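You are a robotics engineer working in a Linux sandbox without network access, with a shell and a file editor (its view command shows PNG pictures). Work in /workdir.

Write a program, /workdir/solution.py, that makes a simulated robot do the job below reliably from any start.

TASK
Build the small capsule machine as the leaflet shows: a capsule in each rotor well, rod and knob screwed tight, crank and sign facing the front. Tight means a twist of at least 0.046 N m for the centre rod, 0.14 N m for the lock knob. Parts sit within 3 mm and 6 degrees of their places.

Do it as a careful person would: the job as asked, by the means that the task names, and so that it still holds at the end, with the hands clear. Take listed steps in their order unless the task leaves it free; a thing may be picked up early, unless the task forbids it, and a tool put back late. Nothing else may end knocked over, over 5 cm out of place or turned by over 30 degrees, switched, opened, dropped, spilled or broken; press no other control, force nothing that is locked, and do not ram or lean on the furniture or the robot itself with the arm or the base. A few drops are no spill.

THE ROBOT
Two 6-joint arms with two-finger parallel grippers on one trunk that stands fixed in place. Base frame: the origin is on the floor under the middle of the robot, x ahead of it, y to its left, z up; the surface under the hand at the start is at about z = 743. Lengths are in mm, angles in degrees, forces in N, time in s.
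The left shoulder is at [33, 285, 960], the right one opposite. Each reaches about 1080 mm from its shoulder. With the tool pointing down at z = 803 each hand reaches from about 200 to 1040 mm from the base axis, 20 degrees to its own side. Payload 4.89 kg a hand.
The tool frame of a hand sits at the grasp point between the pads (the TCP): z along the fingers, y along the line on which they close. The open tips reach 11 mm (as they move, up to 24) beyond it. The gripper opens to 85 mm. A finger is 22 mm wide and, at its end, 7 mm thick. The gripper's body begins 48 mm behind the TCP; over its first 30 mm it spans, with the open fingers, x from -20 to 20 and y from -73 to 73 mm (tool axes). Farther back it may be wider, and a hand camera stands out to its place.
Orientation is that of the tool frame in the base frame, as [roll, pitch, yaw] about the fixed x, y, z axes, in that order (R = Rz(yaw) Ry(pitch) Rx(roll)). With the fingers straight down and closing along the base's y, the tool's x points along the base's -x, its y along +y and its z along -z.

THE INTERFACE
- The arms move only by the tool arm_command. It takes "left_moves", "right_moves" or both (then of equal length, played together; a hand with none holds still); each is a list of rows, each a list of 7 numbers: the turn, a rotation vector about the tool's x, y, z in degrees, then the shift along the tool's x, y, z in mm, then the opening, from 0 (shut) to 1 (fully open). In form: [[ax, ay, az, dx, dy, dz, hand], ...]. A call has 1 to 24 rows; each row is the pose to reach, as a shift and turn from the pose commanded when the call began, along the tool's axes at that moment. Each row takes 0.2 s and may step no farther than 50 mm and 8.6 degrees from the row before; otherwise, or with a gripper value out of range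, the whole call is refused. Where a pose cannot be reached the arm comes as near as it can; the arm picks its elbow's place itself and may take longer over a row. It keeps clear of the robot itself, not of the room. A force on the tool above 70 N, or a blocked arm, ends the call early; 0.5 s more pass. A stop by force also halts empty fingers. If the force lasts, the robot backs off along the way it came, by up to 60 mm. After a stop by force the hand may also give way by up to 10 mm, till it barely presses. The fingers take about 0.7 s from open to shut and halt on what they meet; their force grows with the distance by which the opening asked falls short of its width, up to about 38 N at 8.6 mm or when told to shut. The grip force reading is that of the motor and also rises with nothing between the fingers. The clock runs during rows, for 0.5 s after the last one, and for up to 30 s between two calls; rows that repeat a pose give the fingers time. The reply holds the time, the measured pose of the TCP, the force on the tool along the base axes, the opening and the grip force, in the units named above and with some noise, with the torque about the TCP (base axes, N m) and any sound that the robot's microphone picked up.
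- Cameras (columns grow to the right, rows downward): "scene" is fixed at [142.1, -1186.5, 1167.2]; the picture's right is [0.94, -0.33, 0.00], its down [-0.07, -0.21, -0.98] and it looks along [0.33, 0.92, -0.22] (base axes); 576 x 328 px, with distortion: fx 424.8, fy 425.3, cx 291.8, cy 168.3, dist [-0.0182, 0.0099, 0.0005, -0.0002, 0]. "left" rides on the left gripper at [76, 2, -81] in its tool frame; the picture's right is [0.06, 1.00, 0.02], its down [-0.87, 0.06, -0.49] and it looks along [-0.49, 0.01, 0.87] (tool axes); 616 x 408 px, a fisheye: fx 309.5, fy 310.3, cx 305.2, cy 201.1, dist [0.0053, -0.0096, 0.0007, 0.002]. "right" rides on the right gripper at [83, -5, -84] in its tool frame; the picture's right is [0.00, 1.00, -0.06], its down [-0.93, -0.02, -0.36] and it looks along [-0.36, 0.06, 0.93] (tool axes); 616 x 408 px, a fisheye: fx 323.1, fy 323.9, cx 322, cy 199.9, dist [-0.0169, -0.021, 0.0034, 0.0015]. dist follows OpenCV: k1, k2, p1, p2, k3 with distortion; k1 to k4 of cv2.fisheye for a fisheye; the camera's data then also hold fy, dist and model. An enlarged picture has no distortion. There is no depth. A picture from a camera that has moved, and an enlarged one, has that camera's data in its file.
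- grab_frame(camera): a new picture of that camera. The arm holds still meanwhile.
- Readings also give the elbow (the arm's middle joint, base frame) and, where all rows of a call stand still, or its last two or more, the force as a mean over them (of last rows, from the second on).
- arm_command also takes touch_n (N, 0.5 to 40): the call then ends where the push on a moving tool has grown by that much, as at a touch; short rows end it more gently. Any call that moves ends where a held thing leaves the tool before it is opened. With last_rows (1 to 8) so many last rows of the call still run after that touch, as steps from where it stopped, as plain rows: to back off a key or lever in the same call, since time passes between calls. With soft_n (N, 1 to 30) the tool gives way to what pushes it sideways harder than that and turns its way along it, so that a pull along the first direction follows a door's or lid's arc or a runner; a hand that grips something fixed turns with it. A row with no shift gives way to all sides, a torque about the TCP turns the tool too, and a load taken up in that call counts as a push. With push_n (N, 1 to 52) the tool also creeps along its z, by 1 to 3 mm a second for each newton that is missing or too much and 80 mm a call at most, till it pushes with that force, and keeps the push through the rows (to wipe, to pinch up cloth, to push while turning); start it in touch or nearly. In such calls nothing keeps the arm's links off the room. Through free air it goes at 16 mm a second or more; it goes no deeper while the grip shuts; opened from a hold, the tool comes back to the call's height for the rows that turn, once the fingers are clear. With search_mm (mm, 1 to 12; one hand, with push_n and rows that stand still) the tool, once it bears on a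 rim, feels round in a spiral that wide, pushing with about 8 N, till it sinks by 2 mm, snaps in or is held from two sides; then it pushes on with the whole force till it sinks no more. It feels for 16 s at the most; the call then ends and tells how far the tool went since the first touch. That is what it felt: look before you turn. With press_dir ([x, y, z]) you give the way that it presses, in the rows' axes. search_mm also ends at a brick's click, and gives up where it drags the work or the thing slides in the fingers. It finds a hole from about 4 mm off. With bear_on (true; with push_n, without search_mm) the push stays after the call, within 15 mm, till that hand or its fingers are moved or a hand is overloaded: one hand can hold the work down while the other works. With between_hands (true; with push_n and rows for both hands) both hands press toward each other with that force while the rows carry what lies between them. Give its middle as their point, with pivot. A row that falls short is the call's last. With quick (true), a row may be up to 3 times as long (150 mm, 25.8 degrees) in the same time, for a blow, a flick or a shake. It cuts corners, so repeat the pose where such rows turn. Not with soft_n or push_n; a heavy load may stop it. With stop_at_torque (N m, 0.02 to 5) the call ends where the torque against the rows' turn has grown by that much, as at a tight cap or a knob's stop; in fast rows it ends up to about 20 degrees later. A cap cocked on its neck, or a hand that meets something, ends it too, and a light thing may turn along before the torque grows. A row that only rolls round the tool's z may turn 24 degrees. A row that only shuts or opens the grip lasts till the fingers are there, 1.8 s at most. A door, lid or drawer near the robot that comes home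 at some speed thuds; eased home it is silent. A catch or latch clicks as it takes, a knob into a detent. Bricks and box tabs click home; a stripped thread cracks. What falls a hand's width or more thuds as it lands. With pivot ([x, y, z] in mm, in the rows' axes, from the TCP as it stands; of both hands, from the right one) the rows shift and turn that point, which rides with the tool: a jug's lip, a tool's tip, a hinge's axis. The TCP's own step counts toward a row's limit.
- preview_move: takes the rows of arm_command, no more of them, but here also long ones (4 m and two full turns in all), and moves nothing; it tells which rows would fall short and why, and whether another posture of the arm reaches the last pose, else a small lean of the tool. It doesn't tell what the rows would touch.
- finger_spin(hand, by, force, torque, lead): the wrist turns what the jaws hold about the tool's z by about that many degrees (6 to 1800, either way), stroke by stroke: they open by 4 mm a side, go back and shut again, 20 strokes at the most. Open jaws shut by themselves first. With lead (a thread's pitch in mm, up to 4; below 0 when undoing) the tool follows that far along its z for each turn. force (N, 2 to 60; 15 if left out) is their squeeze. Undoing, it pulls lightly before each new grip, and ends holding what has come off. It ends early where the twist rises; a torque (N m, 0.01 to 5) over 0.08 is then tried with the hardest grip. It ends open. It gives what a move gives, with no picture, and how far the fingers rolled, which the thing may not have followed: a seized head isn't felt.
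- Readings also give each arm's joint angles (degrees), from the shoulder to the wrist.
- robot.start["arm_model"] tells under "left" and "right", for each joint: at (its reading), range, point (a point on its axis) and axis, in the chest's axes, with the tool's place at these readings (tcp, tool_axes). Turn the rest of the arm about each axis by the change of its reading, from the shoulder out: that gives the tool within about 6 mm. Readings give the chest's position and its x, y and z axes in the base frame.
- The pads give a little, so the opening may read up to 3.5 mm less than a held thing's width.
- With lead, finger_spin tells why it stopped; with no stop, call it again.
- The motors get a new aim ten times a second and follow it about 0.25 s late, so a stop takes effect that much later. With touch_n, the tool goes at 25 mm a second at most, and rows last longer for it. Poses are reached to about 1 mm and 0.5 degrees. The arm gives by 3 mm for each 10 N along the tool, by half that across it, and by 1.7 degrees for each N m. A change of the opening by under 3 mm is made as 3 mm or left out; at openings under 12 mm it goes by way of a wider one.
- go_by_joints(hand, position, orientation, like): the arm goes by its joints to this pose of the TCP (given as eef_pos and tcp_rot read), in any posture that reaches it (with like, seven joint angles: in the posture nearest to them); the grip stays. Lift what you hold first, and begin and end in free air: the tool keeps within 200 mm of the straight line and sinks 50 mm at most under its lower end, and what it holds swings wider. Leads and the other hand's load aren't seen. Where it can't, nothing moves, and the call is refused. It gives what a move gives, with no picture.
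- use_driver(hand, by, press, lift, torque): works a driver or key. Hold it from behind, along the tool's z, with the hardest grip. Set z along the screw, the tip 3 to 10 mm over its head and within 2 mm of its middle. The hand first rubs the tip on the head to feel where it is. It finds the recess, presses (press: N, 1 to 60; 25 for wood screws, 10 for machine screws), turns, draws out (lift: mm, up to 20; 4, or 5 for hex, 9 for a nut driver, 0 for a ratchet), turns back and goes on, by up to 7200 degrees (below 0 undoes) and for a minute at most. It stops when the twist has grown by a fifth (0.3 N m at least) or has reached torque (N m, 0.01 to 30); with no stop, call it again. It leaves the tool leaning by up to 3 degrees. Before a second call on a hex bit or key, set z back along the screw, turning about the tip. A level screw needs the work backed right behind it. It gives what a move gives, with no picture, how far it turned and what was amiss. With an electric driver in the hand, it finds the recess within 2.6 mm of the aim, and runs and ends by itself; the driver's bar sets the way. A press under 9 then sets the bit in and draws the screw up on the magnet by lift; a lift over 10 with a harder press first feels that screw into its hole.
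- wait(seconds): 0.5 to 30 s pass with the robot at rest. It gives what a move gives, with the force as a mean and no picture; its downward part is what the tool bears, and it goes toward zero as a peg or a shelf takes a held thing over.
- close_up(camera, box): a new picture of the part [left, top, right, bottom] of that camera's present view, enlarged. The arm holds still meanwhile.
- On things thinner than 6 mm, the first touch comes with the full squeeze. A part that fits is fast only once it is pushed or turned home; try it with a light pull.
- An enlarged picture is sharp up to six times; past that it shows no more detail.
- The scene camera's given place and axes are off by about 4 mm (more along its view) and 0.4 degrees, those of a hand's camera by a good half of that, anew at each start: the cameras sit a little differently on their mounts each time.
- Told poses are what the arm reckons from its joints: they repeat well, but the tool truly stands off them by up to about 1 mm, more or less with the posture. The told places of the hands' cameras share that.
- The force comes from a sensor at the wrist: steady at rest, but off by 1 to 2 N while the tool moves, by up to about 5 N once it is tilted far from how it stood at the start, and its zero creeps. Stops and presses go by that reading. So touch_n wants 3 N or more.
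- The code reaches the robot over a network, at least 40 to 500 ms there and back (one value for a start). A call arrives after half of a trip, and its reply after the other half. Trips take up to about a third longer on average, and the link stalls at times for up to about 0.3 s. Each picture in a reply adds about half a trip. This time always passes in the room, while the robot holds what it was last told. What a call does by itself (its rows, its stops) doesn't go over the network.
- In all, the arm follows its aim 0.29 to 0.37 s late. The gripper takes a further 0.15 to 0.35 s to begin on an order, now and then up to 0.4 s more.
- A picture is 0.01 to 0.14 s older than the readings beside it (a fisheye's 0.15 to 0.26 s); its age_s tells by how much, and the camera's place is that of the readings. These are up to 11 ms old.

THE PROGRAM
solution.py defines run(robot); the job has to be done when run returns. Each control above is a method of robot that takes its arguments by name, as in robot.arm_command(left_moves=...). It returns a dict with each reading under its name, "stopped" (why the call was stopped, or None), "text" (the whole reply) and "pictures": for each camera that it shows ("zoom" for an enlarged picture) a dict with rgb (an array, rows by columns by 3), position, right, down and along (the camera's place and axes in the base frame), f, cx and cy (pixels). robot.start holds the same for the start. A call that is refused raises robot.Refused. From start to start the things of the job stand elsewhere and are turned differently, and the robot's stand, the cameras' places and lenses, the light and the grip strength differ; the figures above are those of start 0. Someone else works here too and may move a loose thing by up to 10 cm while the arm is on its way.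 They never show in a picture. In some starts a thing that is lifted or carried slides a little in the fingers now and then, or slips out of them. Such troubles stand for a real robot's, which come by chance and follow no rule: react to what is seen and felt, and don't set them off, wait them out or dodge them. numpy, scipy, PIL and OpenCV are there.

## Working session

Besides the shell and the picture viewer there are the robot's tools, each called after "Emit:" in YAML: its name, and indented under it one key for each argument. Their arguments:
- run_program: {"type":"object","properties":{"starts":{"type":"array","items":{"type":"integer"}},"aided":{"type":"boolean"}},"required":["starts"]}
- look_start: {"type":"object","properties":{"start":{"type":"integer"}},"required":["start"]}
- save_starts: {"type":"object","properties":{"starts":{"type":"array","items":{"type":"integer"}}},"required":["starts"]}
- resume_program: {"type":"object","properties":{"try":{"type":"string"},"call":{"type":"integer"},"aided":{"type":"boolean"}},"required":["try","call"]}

Start 0 reads:
clock: 0.0
left_eef_pos: [528.0, 188.7, 1098.9]
left_tcp_rot: [180.0, 0.1, 180.0]
left_ft_force: [0.0, 0.0, 0.0]
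left_ft_torque: [0.0, 0.0, 0.0]
left_gripper_width: 85.2
left_gripper_force: 0.1
left_joint angles: [11.4, 2.0, 0.0, 94.4, 96.5, 90.0, 11.4]
left_elbow: [73.1, 409.9, 1384.9]
right_eef_pos: [607.4, -206.1, 1030.1]
right_tcp_rot: [180.0, 0.0, 179.9]
right_ft_force: [0.0, 0.0, 0.0]
right_ft_torque: [0.0, 0.0, 0.0]
right_gripper_width: 85.2
right_gripper_force: 0.1
right_joint angles: [8.2, 12.8, 0.0, 92.4, 105.1, 90.0, 8.2]
right_elbow: [152.0, -400.1, 1374.0]
chest position: [0.1, 0.0, 960.1]
chest axes: [[1.0, -0.0005, 0.0], [0.0005, 1.0, 0.0], [0.0, 0.0, 1.0]]
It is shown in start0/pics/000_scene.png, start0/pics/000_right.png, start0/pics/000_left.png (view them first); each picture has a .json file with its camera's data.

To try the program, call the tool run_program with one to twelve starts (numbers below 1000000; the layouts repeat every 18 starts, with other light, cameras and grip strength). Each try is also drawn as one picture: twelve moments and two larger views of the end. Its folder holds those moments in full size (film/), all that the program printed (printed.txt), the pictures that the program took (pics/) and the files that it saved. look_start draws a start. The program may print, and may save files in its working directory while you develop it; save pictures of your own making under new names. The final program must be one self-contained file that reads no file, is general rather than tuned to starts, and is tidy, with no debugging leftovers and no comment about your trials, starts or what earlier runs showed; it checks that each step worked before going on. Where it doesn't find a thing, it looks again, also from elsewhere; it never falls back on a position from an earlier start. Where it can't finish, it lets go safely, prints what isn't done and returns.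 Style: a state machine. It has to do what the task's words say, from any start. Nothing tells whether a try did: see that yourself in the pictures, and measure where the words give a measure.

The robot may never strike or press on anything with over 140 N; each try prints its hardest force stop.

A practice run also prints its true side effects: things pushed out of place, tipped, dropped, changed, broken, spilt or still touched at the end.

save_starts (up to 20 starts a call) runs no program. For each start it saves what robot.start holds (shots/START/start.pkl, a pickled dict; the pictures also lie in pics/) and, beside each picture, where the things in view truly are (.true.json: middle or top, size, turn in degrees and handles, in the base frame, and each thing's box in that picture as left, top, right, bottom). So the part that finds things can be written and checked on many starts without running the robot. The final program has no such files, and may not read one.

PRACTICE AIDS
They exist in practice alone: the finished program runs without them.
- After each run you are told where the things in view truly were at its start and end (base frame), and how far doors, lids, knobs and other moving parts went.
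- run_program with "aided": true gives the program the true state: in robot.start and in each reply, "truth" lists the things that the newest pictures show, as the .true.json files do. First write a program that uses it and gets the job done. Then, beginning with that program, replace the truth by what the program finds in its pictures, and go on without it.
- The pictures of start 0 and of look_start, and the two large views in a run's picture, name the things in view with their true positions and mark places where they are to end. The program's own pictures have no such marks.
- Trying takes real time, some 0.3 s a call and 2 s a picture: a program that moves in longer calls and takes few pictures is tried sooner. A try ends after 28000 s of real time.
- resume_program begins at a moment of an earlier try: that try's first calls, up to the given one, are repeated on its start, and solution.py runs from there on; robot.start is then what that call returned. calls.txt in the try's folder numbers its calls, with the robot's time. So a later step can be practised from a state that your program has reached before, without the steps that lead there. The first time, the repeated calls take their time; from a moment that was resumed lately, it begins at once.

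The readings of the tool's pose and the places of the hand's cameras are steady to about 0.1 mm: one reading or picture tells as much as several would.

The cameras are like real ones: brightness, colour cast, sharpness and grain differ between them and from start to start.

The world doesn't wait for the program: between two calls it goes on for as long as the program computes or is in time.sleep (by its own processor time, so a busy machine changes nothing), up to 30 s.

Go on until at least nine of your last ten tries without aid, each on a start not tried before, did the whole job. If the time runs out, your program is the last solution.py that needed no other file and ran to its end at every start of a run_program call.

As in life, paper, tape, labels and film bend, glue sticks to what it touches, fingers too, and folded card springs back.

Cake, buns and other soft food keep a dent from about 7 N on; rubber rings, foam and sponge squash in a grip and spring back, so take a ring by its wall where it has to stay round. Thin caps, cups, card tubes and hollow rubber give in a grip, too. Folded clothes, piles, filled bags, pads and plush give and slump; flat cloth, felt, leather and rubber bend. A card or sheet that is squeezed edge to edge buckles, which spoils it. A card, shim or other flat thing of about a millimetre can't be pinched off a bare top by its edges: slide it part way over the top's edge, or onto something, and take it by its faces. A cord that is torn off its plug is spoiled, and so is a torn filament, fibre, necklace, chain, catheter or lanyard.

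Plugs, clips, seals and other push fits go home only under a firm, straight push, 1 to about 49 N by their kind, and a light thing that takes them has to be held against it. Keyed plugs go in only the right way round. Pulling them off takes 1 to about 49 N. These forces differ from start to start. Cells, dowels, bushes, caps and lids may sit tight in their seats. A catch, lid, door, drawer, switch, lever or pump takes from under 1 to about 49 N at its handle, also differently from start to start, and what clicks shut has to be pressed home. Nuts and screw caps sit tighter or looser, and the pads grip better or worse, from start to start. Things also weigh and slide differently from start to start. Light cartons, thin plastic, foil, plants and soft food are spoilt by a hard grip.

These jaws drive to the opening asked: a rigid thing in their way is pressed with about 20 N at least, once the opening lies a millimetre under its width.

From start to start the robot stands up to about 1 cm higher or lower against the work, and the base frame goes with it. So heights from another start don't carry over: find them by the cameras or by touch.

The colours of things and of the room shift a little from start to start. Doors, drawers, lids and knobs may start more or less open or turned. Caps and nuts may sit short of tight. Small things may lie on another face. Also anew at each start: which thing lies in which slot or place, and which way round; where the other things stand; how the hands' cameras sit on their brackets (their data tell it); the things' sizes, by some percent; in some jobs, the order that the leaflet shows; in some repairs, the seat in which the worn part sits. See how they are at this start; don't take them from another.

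```bash
cd /workdir && ls -laR . | head -50 && for f in start0/pics/*.json; do echo $f; cat $f; echo; done; nproc; free -g; python3 -c "import cv2, scipy, numpy; print(cv2.__version__, scipy.__version__, numpy.__version__)"
```

```text
.:
total 16
drwxr-xr-x  4 agent agent 4096 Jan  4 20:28 .
drwxr-xr-x 22 root  root  4096 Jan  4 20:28 ..
drwxr-xr-x  2 agent agent 4096 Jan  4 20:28 pics
drwxr-xr-x  3 agent agent 4096 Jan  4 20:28 start0

./pics:
total 8
drwxr-xr-x 2 agent agent 4096 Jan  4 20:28 .
drwxr-xr-x 4 agent agent 4096 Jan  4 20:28 ..

./start0:
total 12
drwxr-xr-x 3 agent agent 4096 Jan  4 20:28 .
drwxr-xr-x 4 agent agent 4096 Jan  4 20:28 ..
drwxr-xr-x 2 agent agent 4096 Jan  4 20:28 pics

./start0/pics:
total 964
drwxr-xr-x 2 agent agent   4096 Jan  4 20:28 .
drwxr-xr-x 3 agent agent   4096 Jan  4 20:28 ..
-rw-r--r-- 1 agent agent    271 Jan  1  1970 000_left.json
-rw-r--r-- 1 agent agent 385366 Jan  1  1970 000_left.png
-rw-r--r-- 1 agent agent    272 Jan  1  1970 000_right.json
-rw-r--r-- 1 agent agent 327914 Jan  1  1970 000_right.png
-rw-r--r-- 1 agent agent    277 Jan  1  1970 000_scene.json
-rw-r--r-- 1 agent agent 243996 Jan  1  1970 000_scene.png
start0/pics/000_left.json
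{"position": [450.2, 191.2, 1179.9], "right": [-0.0575, 0.9981, -0.0249], "down": [0.8675, 0.0624, 0.4934], "along": [0.494, 0.0067, -0.8694], "f": 309.5, "cx": 305.2, "cy": 201.1, "fy": 310.3, "dist": [0.0053, -0.0096, 0.0007, 0.002], "model": "fisheye", "age_s": 0.206}
start0/pics/000_right.json
{"position": [524.5, -210.0, 1115.2], "right": [-0.0027, 0.9981, 0.0625], "down": [0.9339, -0.0198, 0.357], "along": [0.3576, 0.0593, -0.932], "f": 323.1, "cx": 322.0, "cy": 199.9, "fy": 323.9, "dist": [-0.0169, -0.021, 0.0034, 0.0015], "model": "fisheye", "age_s": 0.186}
start0/pics/000_scene.json
{"position": [142.1, -1186.5, 1167.2], "right": [0.9427, -0.3336, 0.0], "down": [-0.0732, -0.2068, -0.9756], "along": [0.3255, 0.9198, -0.2194], "f": 424.8, "cx": 291.8, "cy": 168.3, "fy": 425.3, "dist": [-0.0182, 0.0099, 0.0005, -0.0002, 0], "model": "radial", "age_s": 0.116}
2
               total        used        free      shared  buff/cache   available
Mem:               3           0           3           0           0           3
Swap:              0           0           0
4.12.0 1.16.1 2.3.5
```

View /workdir/start0/pics/000_scene.png

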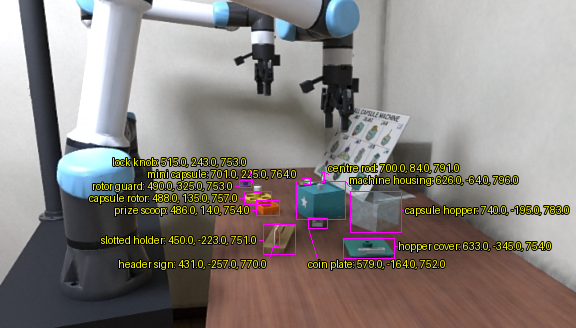

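View /workdir/start0/pics/000_right.png

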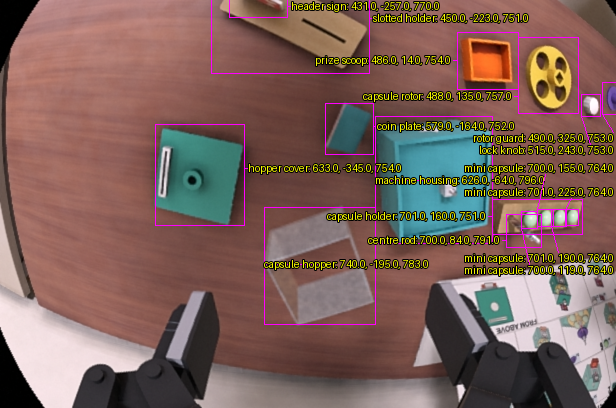

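View /workdir/start0/pics/000_left.png

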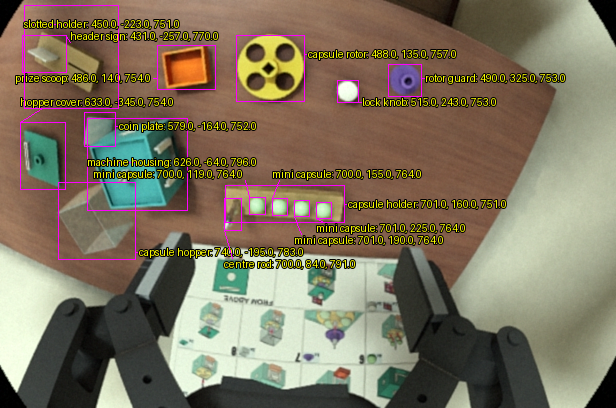

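Emit:
save_starts:
  starts: [0,1,2,3,4,5,6,7,8,9,10,11,12,13,14,15,16,17]

```text
shots/0: start.pkl, pics/000_scene.true.json, pics/000_right.true.json, pics/000_left.true.json
shots/1: start.pkl, pics/000_scene.true.json, pics/000_right.true.json, pics/000_left.true.json
shots/2: start.pkl, pics/000_scene.true.json, pics/000_right.true.json, pics/000_left.true.json
shots/3: start.pkl, pics/000_scene.true.json, pics/000_right.true.json, pics/000_left.true.json
shots/4: start.pkl, pics/000_scene.true.json, pics/000_right.true.json, pics/000_left.true.json
shots/5: start.pkl, pics/000_scene.true.json, pics/000_right.true.json, pics/000_left.true.json
shots/6: start.pkl, pics/000_scene.true.json, pics/000_right.true.json, pics/000_left.true.json
shots/7: start.pkl, pics/000_scene.true.json, pics/000_right.true.json, pics/000_left.true.json
shots/8: start.pkl, pics/000_scene.true.json, pics/000_right.true.json, pics/000_left.true.json
shots/9: start.pkl, pics/000_scene.true.json, pics/000_right.true.json, pics/000_left.true.json
shots/10: start.pkl, pics/000_scene.true.json, pics/000_right.true.json, pics/000_left.true.json
shots/11: start.pkl, pics/000_scene.true.json, pics/000_right.true.json, pics/000_left.true.json
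shots/12: start.pkl, pics/000_scene.true.json, pics/000_right.true.json, pics/000_left.true.json
shots/13: start.pkl, pics/000_scene.true.json, pics/000_right.true.json, pics/000_left.true.json
shots/14: start.pkl, pics/000_scene.true.json, pics/000_right.true.json, pics/000_left.true.json
shots/15: start.pkl, pics/000_scene.true.json, pics/000_right.true.json, pics/000_left.true.json
shots/16: start.pkl, pics/000_scene.true.json, pics/000_right.true.json, pics/000_left.true.json
shots/17: start.pkl, pics/000_scene.true.json, pics/000_right.true.json, pics/000_left.true.json
```

```bash
cd /workdir && ls -R . | head -60
```

```text
.:
pics
shots
start0

./pics:

./shots:
0
1
10
11
12
13
14
15
16
17
2
3
4
5
6
7
8
9

./shots/0:
pics
start.pkl

./shots/0/pics:
000_left.json
000_left.png
000_left.true.json
000_right.json
000_right.png
000_right.true.json
000_scene.json
000_scene.png
000_scene.true.json

./shots/1:
pics
start.pkl

./shots/1/pics:
000_left.json
000_left.png
000_left.true.json
000_right.json
000_right.png
000_right.true.json
000_scene.json
000_scene.png
000_scene.true.json

./shots/10:
pics
start.pkl
```

```bash
cd /workdir && python3 -c "
import json,pickle
for c in ['scene','left']:
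    d=json.load(open(f'shots/0/pics/000_{c}.true.json'))
    print(c)
    if isinstance(d,dict):
        for k,v in d.items():
            if isinstance(v,list):
                for x in v: print(x)
            else: print(k,v)
    else:
        for x in d: print(x)
s=pickle.load(open('shots/0/start.pkl','rb'))
for k,v in s.items():
    if k!='pictures': print(k,':',v)
print({k:list(v.keys()) for k,v in s['pictures'].items()})
"
```

```text
scene
time_s 0.0
{'name': 'machine housing', 'centre': [626.0, -64.0, 796.0], 'size': [107.0, 115.0, 104.0], 'yaw': -172.0, 'tilt': 0, 'foot_top_z': [743.0, 848.0], 'box': [296, 181, 345, 219]}
{'name': 'prize scoop', 'centre': [486.0, 14.0, 754.0], 'size': [52.0, 63.0, 22.0], 'yaw': -174.0, 'tilt': 0, 'foot_top_z': [743.0, 766.0], 'box': [256, 200, 279, 215]}
{'name': 'coin plate', 'centre': [579.0, -164.0, 752.0], 'size': [52.0, 20.0, 48.0], 'yaw': -23.0, 'tilt': 53, 'foot_top_z': [729.0, 775.0], 'box': [308, 218, 327, 228]}
{'name': 'capsule rotor', 'centre': [488.0, 135.0, 757.0], 'size': [91.0, 91.0, 28.0], 'yaw': 47.0, 'tilt': 0, 'foot_top_z': [743.0, 771.0], 'box': [244, 191, 271, 204]}
{'name': 'mini capsule', 'centre': [701.0, 225.0, 764.0], 'size': [26.0, 26.0, 26.0], 'yaw': -170.0, 'tilt': 0, 'foot_top_z': [751.0, 777.0], 'box': [303, 178, 310, 184]}
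{'name': 'mini capsule', 'centre': [701.0, 190.0, 764.0], 'size': [26.0, 26.0, 26.0], 'yaw': 7.0, 'tilt': 0, 'foot_top_z': [751.0, 777.0]}
{'name': 'mini capsule', 'centre': [700.0, 155.0, 764.0], 'size': [26.0, 26.0, 26.0], 'yaw': 157.0, 'tilt': 0, 'foot_top_z': [751.0, 777.0]}
{'name': 'mini capsule', 'centre': [700.0, 119.0, 764.0], 'size': [26.0, 26.0, 26.0], 'yaw': -67.0, 'tilt': 0, 'foot_top_z': [751.0, 777.0]}
{'name': 'rotor guard', 'centre': [490.0, 325.0, 753.0], 'size': [44.0, 42.0, 18.0], 'yaw': 116.0, 'tilt': 0, 'foot_top_z': [743.0, 762.0], 'box': [239, 180, 251, 187]}
{'name': 'capsule hopper', 'centre': [740.0, -195.0, 783.0], 'size': [98.0, 98.0, 79.0], 'yaw': -71.0, 'tilt': 0, 'foot_top_z': [743.0, 822.0], 'box': [350, 191, 401, 232]}
{'name': 'hopper cover', 'centre': [633.0, -345.0, 754.0], 'size': [103.0, 103.0, 20.0], 'yaw': 165.0, 'tilt': 0, 'foot_top_z': [743.0, 764.0], 'box': [343, 238, 394, 258]}
{'name': 'header sign', 'centre': [431.0, -257.0, 770.0], 'size': [55.0, 3.0, 46.0], 'yaw': 61.0, 'tilt': 0, 'foot_top_z': [747.0, 793.0], 'box': [273, 223, 279, 246]}
{'name': 'centre rod', 'centre': [700.0, 84.0, 791.0], 'size': [11.0, 11.0, 87.0], 'yaw': -56.0, 'tilt': 0, 'foot_top_z': [747.0, 834.0], 'box': [321, 172, 324, 182]}
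{'name': 'lock knob', 'centre': [515.0, 243.0, 753.0], 'size': [28.0, 28.0, 19.0], 'yaw': 104.0, 'tilt': 0, 'foot_top_z': [743.0, 763.0], 'box': [253, 185, 261, 192]}
{'name': 'slotted holder', 'centre': [450.0, -223.0, 751.0], 'size': [157.0, 55.0, 15.0], 'yaw': -119.0, 'tilt': 0, 'foot_top_z': [743.0, 758.0], 'box': [263, 224, 295, 254]}
{'name': 'capsule holder', 'centre': [701.0, 160.0, 751.0], 'size': [189.0, 46.0, 15.0], 'yaw': -91.0, 'tilt': 0, 'foot_top_z': [743.0, 758.0]}
left
time_s 0.0
{'name': 'machine housing', 'centre': [626.0, -64.0, 796.0], 'size': [107.0, 115.0, 104.0], 'yaw': -172.0, 'tilt': 0, 'foot_top_z': [743.0, 848.0], 'box': [87, 118, 187, 210]}
{'name': 'prize scoop', 'centre': [486.0, 14.0, 754.0], 'size': [52.0, 63.0, 22.0], 'yaw': -174.0, 'tilt': 0, 'foot_top_z': [743.0, 766.0], 'box': [157, 45, 215, 89]}
{'name': 'coin plate', 'centre': [579.0, -164.0, 752.0], 'size': [52.0, 20.0, 48.0], 'yaw': -23.0, 'tilt': 53, 'foot_top_z': [729.0, 775.0], 'box': [84, 112, 115, 146]}
{'name': 'capsule rotor', 'centre': [488.0, 135.0, 757.0], 'size': [91.0, 91.0, 28.0], 'yaw': 47.0, 'tilt': 0, 'foot_top_z': [743.0, 771.0], 'box': [236, 35, 304, 101]}
{'name': 'mini capsule', 'centre': [701.0, 225.0, 764.0], 'size': [26.0, 26.0, 26.0], 'yaw': -170.0, 'tilt': 0, 'foot_top_z': [751.0, 777.0], 'box': [316, 202, 331, 218]}
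{'name': 'mini capsule', 'centre': [701.0, 190.0, 764.0], 'size': [26.0, 26.0, 26.0], 'yaw': 7.0, 'tilt': 0, 'foot_top_z': [751.0, 777.0], 'box': [294, 200, 309, 216]}
{'name': 'mini capsule', 'centre': [700.0, 155.0, 764.0], 'size': [26.0, 26.0, 26.0], 'yaw': 157.0, 'tilt': 0, 'foot_top_z': [751.0, 777.0], 'box': [272, 198, 287, 215]}
{'name': 'mini capsule', 'centre': [700.0, 119.0, 764.0], 'size': [26.0, 26.0, 26.0], 'yaw': -67.0, 'tilt': 0, 'foot_top_z': [751.0, 777.0], 'box': [249, 197, 265, 214]}
{'name': 'rotor guard', 'centre': [490.0, 325.0, 753.0], 'size': [44.0, 42.0, 18.0], 'yaw': 116.0, 'tilt': 0, 'foot_top_z': [743.0, 762.0], 'box': [388, 64, 421, 96]}
{'name': 'capsule hopper', 'centre': [740.0, -195.0, 783.0], 'size': [98.0, 98.0, 79.0], 'yaw': -71.0, 'tilt': 0, 'foot_top_z': [743.0, 822.0], 'box': [58, 182, 135, 259]}
{'name': 'hopper cover', 'centre': [633.0, -345.0, 754.0], 'size': [103.0, 103.0, 20.0], 'yaw': 165.0, 'tilt': 0, 'foot_top_z': [743.0, 764.0], 'box': [20, 122, 65, 189]}
{'name': 'header sign', 'centre': [431.0, -257.0, 770.0], 'size': [55.0, 3.0, 46.0], 'yaw': 61.0, 'tilt': 0, 'foot_top_z': [747.0, 793.0], 'box': [22, 35, 66, 72]}
{'name': 'centre rod', 'centre': [700.0, 84.0, 791.0], 'size': [11.0, 11.0, 87.0], 'yaw': -56.0, 'tilt': 0, 'foot_top_z': [747.0, 834.0], 'box': [224, 198, 241, 230]}
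{'name': 'lock knob', 'centre': [515.0, 243.0, 753.0], 'size': [28.0, 28.0, 19.0], 'yaw': 104.0, 'tilt': 0, 'foot_top_z': [743.0, 763.0], 'box': [337, 80, 358, 102]}
{'name': 'slotted holder', 'centre': [450.0, -223.0, 751.0], 'size': [157.0, 55.0, 15.0], 'yaw': -119.0, 'tilt': 0, 'foot_top_z': [743.0, 758.0], 'box': [24, 5, 118, 108]}
{'name': 'capsule holder', 'centre': [701.0, 160.0, 751.0], 'size': [189.0, 46.0, 15.0], 'yaw': -91.0, 'tilt': 0, 'foot_top_z': [743.0, 758.0], 'box': [225, 185, 344, 222]}
stopped : None
text : clock: 0.0
left_eef_pos: [528.0, 188.7, 1098.9]
left_tcp_rot: [180.0, 0.1, 180.0]
left_ft_force: [0.0, 0.0, 0.0]
left_ft_torque: [0.0, 0.0, 0.0]
left_gripper_width: 85.2
left_gripper_force: 0.1
left_joint angles: [11.4, 2.0, 0.0, 94.4, 96.5, 90.0, 11.4]
left_elbow: [73.1, 409.9, 1384.9]
right_eef_pos: [607.4, -206.1, 1030.1]
right_tcp_rot: [180.0, 0.0, 179.9]
right_ft_force: [0.0, 0.0, 0.0]
right_ft_torque: [0.0, 0.0, 0.0]
right_gripper_width: 85.2
right_gripper_force: 0.1
right_joint angles: [8.2, 12.8, 0.0, 92.4, 105.1, 90.0, 8.2]
right_elbow: [152.0, -400.1, 1374.0]
chest position: [0.1, 0.0, 960.1]
chest axes: [[1.0, -0.0005, 0.0], [0.0005, 1.0, 0.0], [0.0, 0.0, 1.0]]
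clock : 0.0
left_eef_pos : [528.0, 188.7, 1098.9]
left_tcp_rot : [180.0, 0.1, 180.0]
left_ft_force : [0.0, 0.0, 0.0]
left_ft_torque : [0.0, 0.0, 0.0]
left_gripper_width : 85.2
left_gripper_force : 0.1
left_joint angles : [11.4, 2.0, 0.0, 94.4, 96.5, 90.0, 11.4]
left_elbow : [73.1, 409.9, 1384.9]
right_eef_pos : [607.4, -206.1, 1030.1]
right_tcp_rot : [180.0, 0.0, 179.9]
right_ft_force : [0.0, 0.0, 0.0]
right_ft_torque : [0.0, 0.0, 0.0]
right_gripper_width : 85.2
right_gripper_force : 0.1
right_joint angles : [8.2, 12.8, 0.0, 92.4, 105.1, 90.0, 8.2]
right_elbow : [152.0, -400.1, 1374.0]
chest position : [0.1, 0.0, 960.1]
chest axes : [[1.0, -0.0005, 0.0], [0.0005, 1.0, 0.0], [0.0, 0.0, 1.0]]
arm_model : {'left': {'at': [11.4, 1.98, 0.0, 94.44, 96.47, 90.02, 11.43], 'range': [[-170.0, 170.0], [-95.0, 112.0], [0.0, 0.0], [2.0, 164.0], [-66.0, 273.0], [-170.0, 170.0], [-175.0, 175.0]], 'point': [[60.0, 420.0, 0.0], [32.7, 284.7, 0.0], [32.7, 284.7, 0.0], [73.1, 410.2, 424.7], [454.9, 333.2, 380.9], [429.8, 208.7, 380.9], [527.9, 189.0, 281.0]], 'axis': [[0.0, 0.0, -1.0], [0.1977, 0.9803, 0.0], [0.0, 0.0, 0.0], [0.1977, 0.9803, 0.0], [-0.1977, -0.9803, 0.0], [0.9803, -0.1977, 0.0009], [-0.0009, -0.0002, 1.0]], 'slides': [False, False, False, False, False, False, False], 'tcp': [528.0, 189.0, 138.9], 'tool_axes': [[-1.0, -0.0005, -0.0009], [-0.0005, 1.0, 0.0002], [0.0009, 0.0002, -1.0]]}, 'right': {'at': [8.17, 12.77, 0.0, 92.37, 105.12, 90.0, 8.2], 'range': [[-170.0, 170.0], [-95.0, 112.0], [0.0, 0.0], [2.0, 164.0], [-66.0, 273.0], [-170.0, 170.0], [-175.0, 175.0]], 'point': [[60.0, -420.0, 0.0], [40.4, -283.4, 0.0], [40.4, -283.4, 0.0], [152.0, -399.7, 414.5], [526.6, -345.9, 312.0], [508.5, -220.2, 312.0], [607.4, -206.0, 212.0]], 'axis': [[0.0, 0.0, 1.0], [-0.1422, 0.9898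, 0.0], [0.0, 0.0, 0.0], [-0.1422, 0.9898, 0.0], [0.1422, -0.9898, 0.0], [-0.9898, -0.1422, 0.0005], [-0.0005, 0.0, -1.0]], 'slides': [False, False, False, False, False, False, False], 'tcp': [607.4, -206.0, 69.9], 'tool_axes': [[-1.0, 0.0005, 0.0005], [0.0005, 1.0, 0.0], [-0.0005, 0.0, -1.0]]}}
{'scene': ['position', 'right', 'down', 'along', 'f', 'cx', 'cy', 'fy', 'dist', 'model', 'age_s', 'rgb'], 'right': ['position', 'right', 'down', 'along', 'f', 'cx', 'cy', 'fy', 'dist', 'model', 'age_s', 'rgb'], 'left': ['position', 'right', 'down', 'along', 'f', 'cx', 'cy', 'fy', 'dist', 'model', 'age_s', 'rgb']}
```

Emit:
look_start:
  start: 1

```text
clock: 0.0
left_eef_pos: [579.8, 428.0, 1082.6]
left_tcp_rot: [-179.9, 0.0, -179.9]
left_ft_force: [0.0, 0.0, 0.0]
left_ft_torque: [0.0, 0.0, 0.0]
left_gripper_width: 85.3
left_gripper_force: 0.1
left_joint angles: [-15.9, 2.0, 0.0, 96.8, 98.8, 89.9, -15.8]
left_elbow: [76.1, 417.1, 1385.0]
right_eef_pos: [542.6, -140.7, 1073.0]
right_tcp_rot: [180.0, 0.0, -180.0]
right_ft_force: [0.0, 0.0, 0.0]
right_ft_torque: [0.0, 0.0, 0.0]
right_gripper_width: 85.3
right_gripper_force: 0.1
right_joint angles: [16.1, 7.4, 0.0, 92.3, 99.8, 90.0, 16.2]
right_elbow: [111.2, -398.1, 1381.0]
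chest position: [0.1, -0.0, 960.0]
chest axes: [[1.0, -0.0002, 0.0], [0.0002, 1.0, 0.0], [0.0, 0.0, 1.0]]
pictures: runs/002_start1/pics/000_scene.png, runs/002_start1/pics/000_right.png, runs/002_start1/pics/000_left.png
```

```bash
cd /workdir && cat > tab.py <<'E'
import json,pickle,sys
for s in range(18):
    th={}
    for c in ['scene','left','right']:
        d=json.load(open(f'shots/{s}/pics/000_{c}.true.json'))
        for k,v in d.items():
            if isinstance(v,list):
                for x in v: th[(x['name'],tuple(x['centre']))]=x
    st=pickle.load(open(f'shots/{s}/start.pkl','rb'))
    print('== start',s,st['left_eef_pos'],st['right_eef_pos'],'scene',st['pictures']['scene']['position'])
    print('; '.join(f"{x['name'].split()[-1][:5] if 'holder' not in x['name'] else x['name'][:4]+'H'} {int(x['centre'][0])},{int(x['centre'][1])} y{int(x['yaw'])}"+(f" t{x['tilt']}" if x['tilt'] else '') for k,x in sorted(th.items()) if x['name']!='mini capsule'), 'table',[x['foot_top_z'] for x in th.values() if x['name']=='machine housing'],[x['size'] for x in th.values() if x['name']=='machine housing'])
E
python3 tab.py
python3 -c "
from PIL import Image
im=Image.new('RGB',(576*3,328*3))
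for i in range(9):
    im.paste(Image.open(f'shots/{i+1}/pics/000_scene.png'),(576*(i%3),328*(i//3)))
im.save('pics/m.png')
"
```

```text
== start 0 [528.0, 188.7, 1098.9] [607.4, -206.1, 1030.1] scene [  142.1 -1186.5  1167.2]
capsH 701,160 y-91; hoppe 740,-195 y-71; rotor 488,135 y47; rod 700,84 y-56; plate 579,-164 y-23 t53; sign 431,-257 y61; cover 633,-345 y165; knob 515,243 y104; housi 626,-64 y-172; scoop 486,14 y-174; guard 490,325 y116; slotH 450,-223 y-119 table [[743.0, 848.0]] [[107.0, 115.0, 104.0]]
== start 1 [579.8, 428.0, 1082.6] [542.6, -140.7, 1073.0] scene [ 259.8 -792.3 1217.6]
hoppe 781,3 y-176; rotor 415,230 y-99; rod 580,209 y73; plate 760,-242 y141 t53; sign 597,-250 y101; cover 837,-128 y105; leafl 840,416 y-71; knob 507,458 y-77; housi 560,70 y131; scoop 467,-95 y-166; guard 706,184 y43; slotH 589,-209 y-79 table [[739.0, 850.0]] [[114.0, 122.0, 111.0]]
== start 2 [569.5, 254.9, 1044.1] [583.4, -197.3, 1041.2] scene [-181.6 -610.4 1306.1]
capsH 817,168 y-113; hoppe 636,-219 y147; rotor 543,107 y-34; rod 786,97 y-158; plate 537,-27 y39 t53; sign 401,-297 y82; cover 488,-438 y28; knob 652,343 y131; housi 699,-70 y119; scoop 529,369 y-126; guard 439,-125 y125; slotH 406,-258 y-98 table [[733.0, 839.0]] [[110.0, 117.0, 107.0]]
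== start 3 [549.8, 108.4, 1018.8] [638.3, -343.2, 1014.8] scene [ -31.9 -949.2 1150.9]
capsH 598,108 y-105; hoppe 585,-308 y-140; rotor 434,59 y-96; rod 578,31 y104; plate 440,-231 y151 t53; sign 337,-526 y75; cover 511,-488 y-36; leafl 810,172 y-91; knob 508,234 y-74; housi 606,-125 y120; scoop 352,-79 y119; guard 480,-71 y-171 table [[733.0, 842.0]] [[112.0, 119.0, 109.0]]
== start 4 [566.1, 192.8, 1115.4] [611.5, -294.5, 1068.1] scene [ -91.9 -788.5 1180.1]
capsH 680,30 y-85; hoppe 492,-91 y-87; rotor 499,46 y-101; rod 687,-46 y-86; plate 509,-209 y27 t53; sign 459,-449 y86; cover 717,-435 y-48; knob 580,117 y-97; housi 701,-184 y-41; scoop 569,272 y-128; guard 624,-321 y135; slotH 462,-410 y-94 table [[746.0, 852.0]] [[108.0, 116.0, 106.0]]
== start 5 [558.5, 49.5, 1084.4] [550.3, -474.3, 1041.0] scene [ -63.6 -871.2 1290.8]
capsH 800,61 y-112; hoppe 622,-342 y-170; rotor 477,-600 y-69; rod 770,-14 y-39; plate 790,-510 y-24 t53; sign 459,-358 y127; cover 511,2 y-80; knob 749,230 y-90; housi 686,-163 y-68; scoop 708,127 y102; guard 501,-144 y-162; slotH 435,-325 y-53 table [[742.0, 853.0]] [[114.0, 122.0, 111.0]]
== start 6 [601.2, 387.7, 1020.3] [641.5, -264.1, 1078.9] scene [   27.6 -1149.1  1250.6]
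capsH 575,325 y-67; hoppe 397,4 y-125; rotor 812,-201 y-10; rod 604,254 y-48; plate 604,-168 y159 t53; sign 426,-280 y109; cover 492,171 y74; leafl 835,350 y-88; knob 416,-104 y-32; housi 554,-41 y122; scoop 699,66 y108; guard 374,329 y2 table [[737.0, 842.0]] [[108.0, 116.0, 105.0]]
== start 7 [523.6, 200.4, 1063.6] [593.1, -214.4, 1110.4] scene [ -10.    -4.8 1498.8]
capsH 695,131 y-83; hoppe 743,-164 y-90; rotor 476,64 y-134; rod 704,56 y-13; plate 420,-366 y98 t53; sign 476,-266 y97; cover 623,-438 y-45; knob 632,244 y-105; housi 579,-63 y-10; scoop 506,289 y109; guard 408,-100 y26; slotH 471,-227 y-83 table [[738.0, 843.0]] [[107.0, 115.0, 105.0]]
== start 8 [540.7, 148.0, 1024.7] [594.5, -263.4, 1032.2] scene [  -71.2 -1288.6  1199.6]
capsH 636,87 y-61; hoppe 674,-92 y94; rotor 459,41 y37; rod 675,17 y-136; plate 557,-232 y47 t53; sign 422,-506 y66; cover 635,-468 y20; leafl 862,165 y-94; knob 496,335 y164; housi 453,-87 y6; scoop 514,-312 y168; guard 466,177 y150 table [[739.0, 850.0]] [[114.0, 122.0, 111.0]]
== start 9 [584.4, 191.6, 1053.9] [520.1, -208.5, 1040.6] scene [  32.6 -835.4 1193.4]
capsH 796,148 y-97; hoppe 885,-162 y89; rotor 645,95 y-42; rod 786,72 y-94; plate 563,-187 y131 t53; sign 587,-438 y79; cover 827,-488 y48; knob 713,283 y-53; housi 709,-110 y-165; scoop 882,34 y-107; guard 648,-271 y-17; slotH 595,-399 y-101 table [[734.0, 841.0]] [[109.0, 117.0, 106.0]]
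== start 10 [639.8, 368.6, 1118.1] [630.7, -267.6, 1109.7] scene [-133.4 -912.7 1469. ]
capsH 782,322 y-65; hoppe 561,-6 y1; rotor 770,-336 y-108; rod 815,251 y53; plate 508,-107 y81 t53; sign 652,-241 y67; cover 645,294 y-169; knob 760,482 y-115; housi 775,54 y98; scoop 629,158 y86; guard 677,416 y-6; slotH 668,-204 y-113 table [[749.0, 856.0]] [[110.0, 118.0, 107.0]]
== start 11 [553.1, 93.4, 1061.3] [532.0, -381.5, 1083.4] scene [   6.1 -904.1 1245.2]
capsH 723,1 y-99; hoppe 678,-333 y43; rotor 590,101 y-93; rod 712,-75 y-64; plate 486,-181 y104 t53; sign 498,-419 y83; cover 726,-549 y132; knob 627,263 y-125; housi 820,-207 y-6; scoop 640,-181 y143; guard 484,-64 y-162; slotH 503,-380 y-97 table [[747.0, 853.0]] [[109.0, 116.0, 106.0]]
== start 12 [558.0, 329.1, 1063.2] [613.7, -136.3, 1087.5] scene [ 399.3 -941.2 1266.6]
capsH 543,231 y-103; hoppe 609,-139 y-148; rotor 380,149 y-14; rod 526,153 y69; plate 505,-452 y41 t53; sign 507,-259 y131; cover 809,-288 y84; leafl 726,401 y-68; knob 362,382 y147; housi 577,23 y-93; scoop 446,-13 y106; guard 414,344 y-129 table [[736.0, 847.0]] [[114.0, 122.0, 111.0]]
== start 13 [582.6, 423.3, 1100.9] [551.1, -102.4, 1041.1] scene [   94.  -1049.9  1392.4]
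capsH 630,364 y-100; hoppe 643,-97 y49; rotor 492,279 y-112; rod 616,286 y0; plate 505,9 y174 t53; sign 441,-281 y96; cover 624,-278 y111; knob 512,396 y-95; housi 653,92 y35; scoop 414,412 y-136; guard 436,110 y-28; slotH 436,-241 y-84 table [[739.0, 847.0]] [[111.0, 119.0, 108.0]]
== start 14 [677.6, 339.1, 1086.0] [534.3, -170.2, 1100.5] scene [-231.5 -993.1 1374.7]
capsH 637,282 y-80; hoppe 545,-286 y-77; rotor 605,93 y-89; rod 651,202 y70; plate 551,-75 y80 t53; sign 652,-302 y98; cover 927,-261 y-43; leafl 841,442 y-83; knob 499,287 y-56; housi 746,124 y-156; scoop 783,-283 y-125; guard 489,385 y160 table [[733.0, 845.0]] [[115.0, 123.0, 112.0]]
== start 15 [615.2, 286.4, 1075.3] [636.4, -245.8, 1073.3] scene [   20.3 -1225.4  1464.8]
capsH 749,204 y-110; hoppe 799,-274 y175; rotor 517,151 y-109; rod 722,131 y-130; plate 653,-203 y-88 t53; sign 559,-383 y60; cover 776,-485 y-55; knob 489,229 y-55; housi 595,-28 y-145; scoop 836,-92 y-154; guard 570,313 y56; slotH 579,-349 y-120 table [[743.0, 850.0]] [[110.0, 117.0, 107.0]]
== start 16 [605.8, 143.4, 1031.7] [673.8, -402.2, 1063.5] scene [  -30.2 -1312.2  1411.1]
capsH 637,107 y-87; hoppe 595,-321 y29; rotor 461,55 y-149; rod 641,29 y59; plate 426,-281 y-14 t53; sign 384,-451 y62; cover 634,-558 y68; leafl 885,78 y-86; knob 504,187 y-117; housi 437,-161 y-148; scoop 605,-139 y-43; guard 397,232 y13 table [[746.0, 853.0]] [[110.0, 118.0, 107.0]]
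== start 17 [681.0, 416.5, 1028.7] [602.2, -237.4, 1091.8] scene [  21.  -540.9 1249.2]
capsH 653,334 y-71; hoppe 747,-58 y-173; rotor 935,-196 y-68; rod 677,262 y55; plate 509,-137 y-70 t53; sign 567,-298 y86; cover 464,232 y-172; leafl 837,472 y-94; knob 462,328 y-29; housi 715,100 y159; scoop 547,-1 y-140; guard 512,362 y-170 table [[749.0, 855.0]] [[108.0, 116.0, 106.0]]
```

View /workdir/pics/m.png

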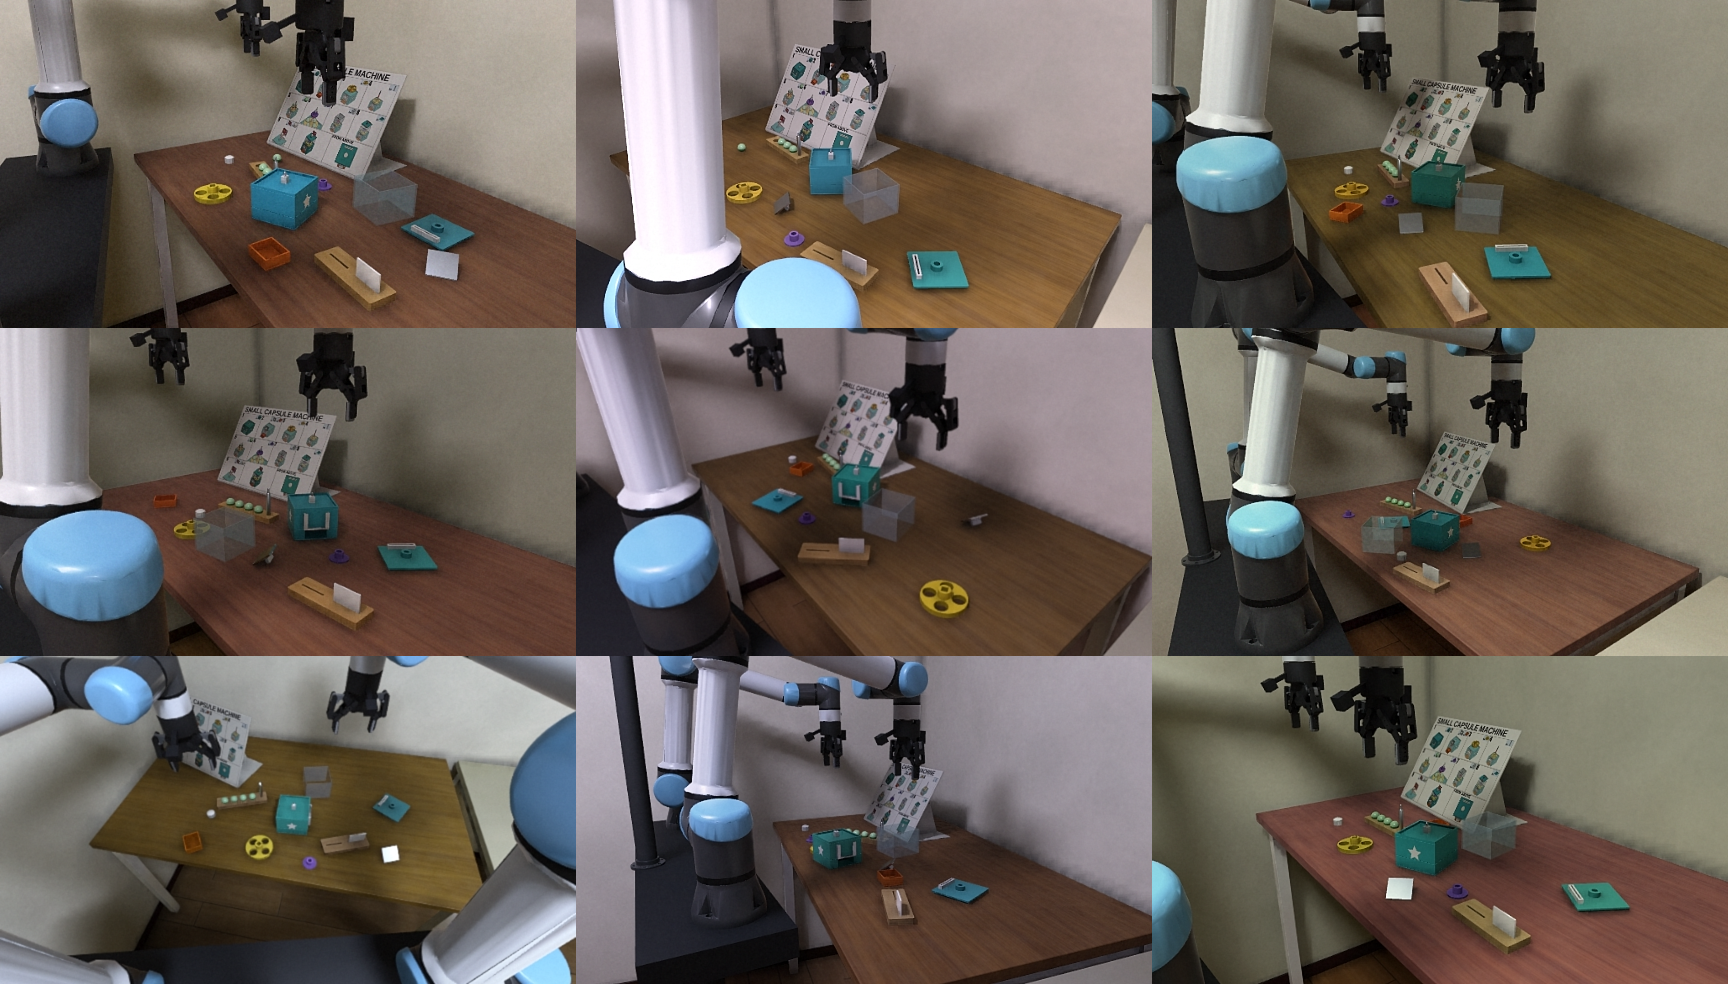

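```bash
cd /workdir && mkdir -p dev && cat > dev/base0.py <<'E'
import numpy as np, pickle, cv2
from scipy.spatial.transform import Rotation as Rot
from PIL import Image
def U(v):
    v=np.asarray(v,float); return v/np.linalg.norm(v)
def Rz(a): return Rot.from_euler('z',a,degrees=True).as_matrix()
def Ry(a): return Rot.from_euler('y',a,degrees=True).as_matrix()
def Rx(a): return Rot.from_euler('x',a,degrees=True).as_matrix()
DOWN=np.diag([-1.,1,-1])
class Bot:
    def __init__(s,robot):
        s.r=robot; s.last=robot.start; s.grip={'left':1.,'right':1.}
        s.cam={}
        for h in ('left','right'):
            p,R=s.pose(h); c=robot.start['pictures'].get(h)
            if c is None: c=robot.grab_frame(camera=h)['pictures'][h]
            s.cam[h]=(R.T@(np.array(c['position'])-p), R.T@np.array([c['right'],c['down'],c['along']]).T)
    def pose(s,h):
        return np.array(s.last[h+'_eef_pos'],float), Rot.from_euler('xyz',s.last[h+'_tcp_rot'],degrees=True).as_matrix()
    def upd(s,r):
        if 'left_eef_pos' in r: s.last=r
        return r
    def move(s,h,p,R=None,g=None,step=45,astep=8,**kw):
        if g is not None: s.grip[h]=g
        while True:
            p0,R0=s.pose(h)
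            if R is None: R=R0
            d=R0.T@(np.asarray(p,float)-p0); rv=Rot.from_matrix(R0.T@R).as_rotvec(degrees=True)
            n=max(1,int(np.ceil(max(np.linalg.norm(d)/step,np.linalg.norm(rv)/astep))))
            rows=[[*map(float,rv*i/n),*map(float,d*i/n),s.grip[h]] for i in range(1,min(n,24)+1)]
            r=s.upd(s.r.arm_command(**{h+'_moves':rows},**kw))
            if r['stopped'] or n<=24: return r
    def look(s,h,target,dist,az,el):
        "camera at dist from target, looking along azimuth az, el degrees below horizontal"
        c,Rc=s.cam[h]
        tilt=np.degrees(np.arctan2(-Rc[0,2],Rc[2,2]))
        R=Rz(az)@Ry(-(90-el-tilt))@DOWN
        along=R@Rc[:,2]
        return s.move(h,np.asarray(target,float)-along*dist-R@c,R)
def project(c,P):
    P=np.atleast_2d(P)-np.array(c['position'])
    x,y,z=P@np.array(c['right']),P@np.array(c['down']),P@np.array(c['along'])
    fy=c.get('fy',c['f'])
    if c.get('model')=='fisheye':
        r=np.hypot(x,y); t=np.arctan2(r,z); k=c['dist']
        td=t*(1+k[0]*t**2+k[1]*t**4+k[2]*t**6+k[3]*t**8)
        return np.c_[c['cx']+c['f']*td*x/r,c['cy']+fy*td*y/r]
    return np.c_[c['cx']+c['f']*x/z,c['cy']+fy*y/z]
E
cat dev/base0.py > solution.py; cat >> solution.py <<'E'
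def run(robot):
    import time
    b=Bot(robot)
    print([m for m in dir(robot) if not m.startswith('_')])
    T={t['name']:t for t in robot.start['truth']}
    print(T.get('leaflet'), list(T))
    L=[t for n,t in T.items() if 'leaflet' in n][0]
    c=np.array(L['centre'])
    t=time.time()
    r=b.look('left',c,400,L['yaw']+90,35)
    print(time.time()-t, r['text'], list(r['pictures']))
    t=time.time()
    r=robot.grab_frame(camera='left'); print(time.time()-t,r['text'], list(r))
    cx,cy=305,201
    t=time.time()
    r=robot.close_up(camera='left',box=[cx-160,cy-110,cx+160,cy+110]); print(time.time()-t,r['text'],{k:v for k,v in r['pictures']['zoom'].items() if k!='rgb'},r['pictures']['zoom']['rgb'].shape)
    for j in (1,0,-1):
        for i in (1,0,-1):
            x=cx+i*85;y=cy+j*62
            robot.close_up(camera='left',box=[x-60,y-40,x+60,y+40])
E
```

```text
(no output)
```

Emit:
run_program:
  starts: [1]
  aided: true

```text
start 1: the program ran to its end; ended at 10 s after 12 calls; force stops 0; side effects: none; picture: runs/003_start1/film.png
truly, at the start (base frame, mm): machine housing middle [560.0, 70.0, 795.0], turned 131.0 degrees; prize scoop middle [467.0, -95.0, 751.0], turned -166.0 degrees; coin plate middle [760.0, -242.0, 748.0], turned 141.0 degrees; capsule rotor middle [415.0, 230.0, 754.0], turned -99.0 degrees; mini capsule middle [647.0, 405.0, 753.0], turned 62.0 degrees; mini capsule middle [578.0, 321.0, 761.0], turned 93.0 degrees; mini capsule middle [579.0, 284.0, 761.0], turned -137.0 degrees; mini capsule middle [579.0, 246.0, 761.0], turned 174.0 degrees; rotor guard middle [706.0, 184.0, 749.0], turned 43.0 degrees; capsule hopper middle [781.0, 3.0, 781.0], turned -176.0 degrees; hopper cover middle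 [837.0, -128.0, 750.0], turned 105.0 degrees; header sign middle [597.0, -250.0, 768.0], turned 101.0 degrees; centre rod middle [580.0, 209.0, 789.0], turned 73.0 degrees; lock knob middle [507.0, 458.0, 750.0], turned -77.0 degrees; slotted holder middle [589.0, -209.0, 747.0], turned -79.0 degrees; leaflet middle [840.0, 416.0, 880.0], turned -71.0 degrees
truly, at the end (base frame, mm): machine housing middle [560.0, 70.0, 795.0], turned 131.0 degrees; prize scoop middle [467.0, -95.0, 751.0], turned -166.0 degrees; coin plate middle [760.0, -242.0, 748.0], turned 141.0 degrees; capsule rotor middle [415.0, 230.0, 754.0], turned -99.0 degrees; mini capsule middle [647.0, 405.0, 753.0], turned 62.0 degrees; mini capsule middle [578.0, 321.0, 761.0], turned 93.0 degrees; mini capsule middle [579.0, 284.0, 761.0], turned -137.0 degrees; mini capsule middle [579.0, 246.0, 761.0], turned 174.0 degrees; rotor guard middle [706.0, 184.0, 749.0], turned 43.0 degrees; capsule hopper middle [781.0, 3.0, 781.0], turned -176.0 degrees; hopper cover middle [837.0, -128.0, 750.0], turned 105.0 degrees; header sign middle [597.0, -250.0, 768.0], turned 101.0 degrees; centre rod middle [580.0, 209.0, 789.0], turned 73.0 degrees; lock knob middle [507.0, 458.0, 750.0], turned -77.0 degrees; leaflet middle [840.0, 416.0, 880.0], turned -71.0 degrees; slotted holder middle [589.0, -209.0, 747.0], turned -79.0 degrees
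['Refused', 'start']
{'name': 'leaflet', 'centre': [840.0, 416.0, 880.0], 'size': [447.0, 205.0, 283.0], 'yaw': -71.0, 'tilt': 0, 'foot_top_z': [739.0, 1022.0]} ['machine housing', 'prize scoop', 'coin plate', 'capsule rotor', 'mini capsule', 'rotor guard', 'capsule hopper', 'hopper cover', 'header sign', 'centre rod', 'lock knob', 'slotted holder', 'leaflet']
1.213846206665039 clock: 1.9
left_eef_pos: [632.7, 352.1, 1079.9]
left_tcp_rot: [179.9, 31.1, -161.1]
left_ft_force: [0.6, 0.1, -0.2]
left_ft_torque: [0.01, 0.06, -0.03]
left_gripper_width: 85.3
left_gripper_force: 0.1
left_joint angles: [-3.2, -0.2, 0.0, 112.4, 142.3, 98.2, 13.6]
left_elbow: [59.0, 413.2, 1384.9]
right_eef_pos: [542.5, -140.7, 1073.0]
right_tcp_rot: [180.0, 0.0, -180.0]
right_ft_force: [-0.6, -0.6, 0.3]
right_ft_torque: [0.08, -0.08, -0.01]
right_gripper_width: 85.3
right_gripper_force: 0.1
right_joint angles: [16.1, 7.4, 0.0, 92.3, 99.7, 90.0, 16.2]
right_elbow: [111.2, -398.1, 1381.0]
left joints allow a turn about the tool's z of: [180.0, -160.0]
chest position: [-0.0, -0.0, 960.0]
chest axes: [[1.0, 0.0, 0.0001], [0.0, 1.0, 0.0], [-0.0001, 0.0, 1.0]] []
1.0143873691558838 taken ['stopped', 'text', 'taken', 'truth', 'pictures']
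0.9851839542388916 1.63 times; it has an f, cx and cy of its own {'position': array([ 527.9,  317.3, 1110.1]), 'right': array([-0.3085,  0.9512, -0.0093]), 'down': array([0.5465, 0.1851, 0.8168]), 'along': array([ 0.7787,  0.247 , -0.5768]), 'f': 493.1, 'cx': 349.2, 'cy': 318.1, 'age_s': 0.207} (616, 616, 3)
```

```bash
cd /workdir && ls runs/003_start1 runs/003_start1/*/ && cat runs/003_start1/calls.txt && python3 -c "
from PIL import Image
import glob
fs=sorted(glob.glob('runs/003_start1/pics/*zoom*.png'))
print(fs,[Image.open(f).size for f in fs])
im=Image.new('RGB',(616*3,616*3))
for i,f in enumerate(fs[1:]):
    im.paste(Image.open(f).rotate(180),(616*(i%3),616*(i//3)))
im.save('pics/m.png')
Image.open(fs[0]).rotate(180).save('pics/m2.png')
"
```

```text
runs/003_start1:
calls.txt
film
film.png
pics
printed.txt
solution.py

runs/003_start1/film/:
00_0s.png
01_0s.png
02_0s.png
03_5s.png
04_5s.png
05_5s.png
06_5s.png
07_5s.png
08_5s.png
09_10s.png
10_10s.png
11_10s.png

runs/003_start1/pics/:
000_left.json
000_left.png
000_right.json
000_right.png
000_scene.json
000_scene.png
002_left.json
002_left.png
003_zoom.json
003_zoom.png
004_zoom.json
004_zoom.png
005_zoom.json
005_zoom.png
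006_zoom.json
006_zoom.png
008_zoom.json
008_zoom.png
009_zoom.json
009_zoom.png
010_zoom.json
010_zoom.png
011_zoom.json
011_zoom.png
012_zoom.json
012_zoom.png
013_zoom.json
013_zoom.png
1 1.9 s arm_command
2 2.4 s grab_frame
3 3.1 s close_up
4 3.8 s close_up
5 4.5 s close_up
6 5.2 s close_up
7 6.0 s close_up
8 6.7 s close_up
9 7.4 s close_up
10 8.2 s close_up
11 9.0 s close_up
12 9.7 s close_up
['runs/003_start1/pics/003_zoom.png', 'runs/003_start1/pics/004_zoom.png', 'runs/003_start1/pics/005_zoom.png', 'runs/003_start1/pics/006_zoom.png', 'runs/003_start1/pics/008_zoom.png', 'runs/003_start1/pics/009_zoom.png', 'runs/003_start1/pics/010_zoom.png', 'runs/003_start1/pics/011_zoom.png', 'runs/003_start1/pics/012_zoom.png', 'runs/003_start1/pics/013_zoom.png'] [(616, 616), (616, 616), (616, 616), (616, 616), (616, 616), (616, 616), (616, 616), (616, 616), (616, 616), (616, 616)]
```

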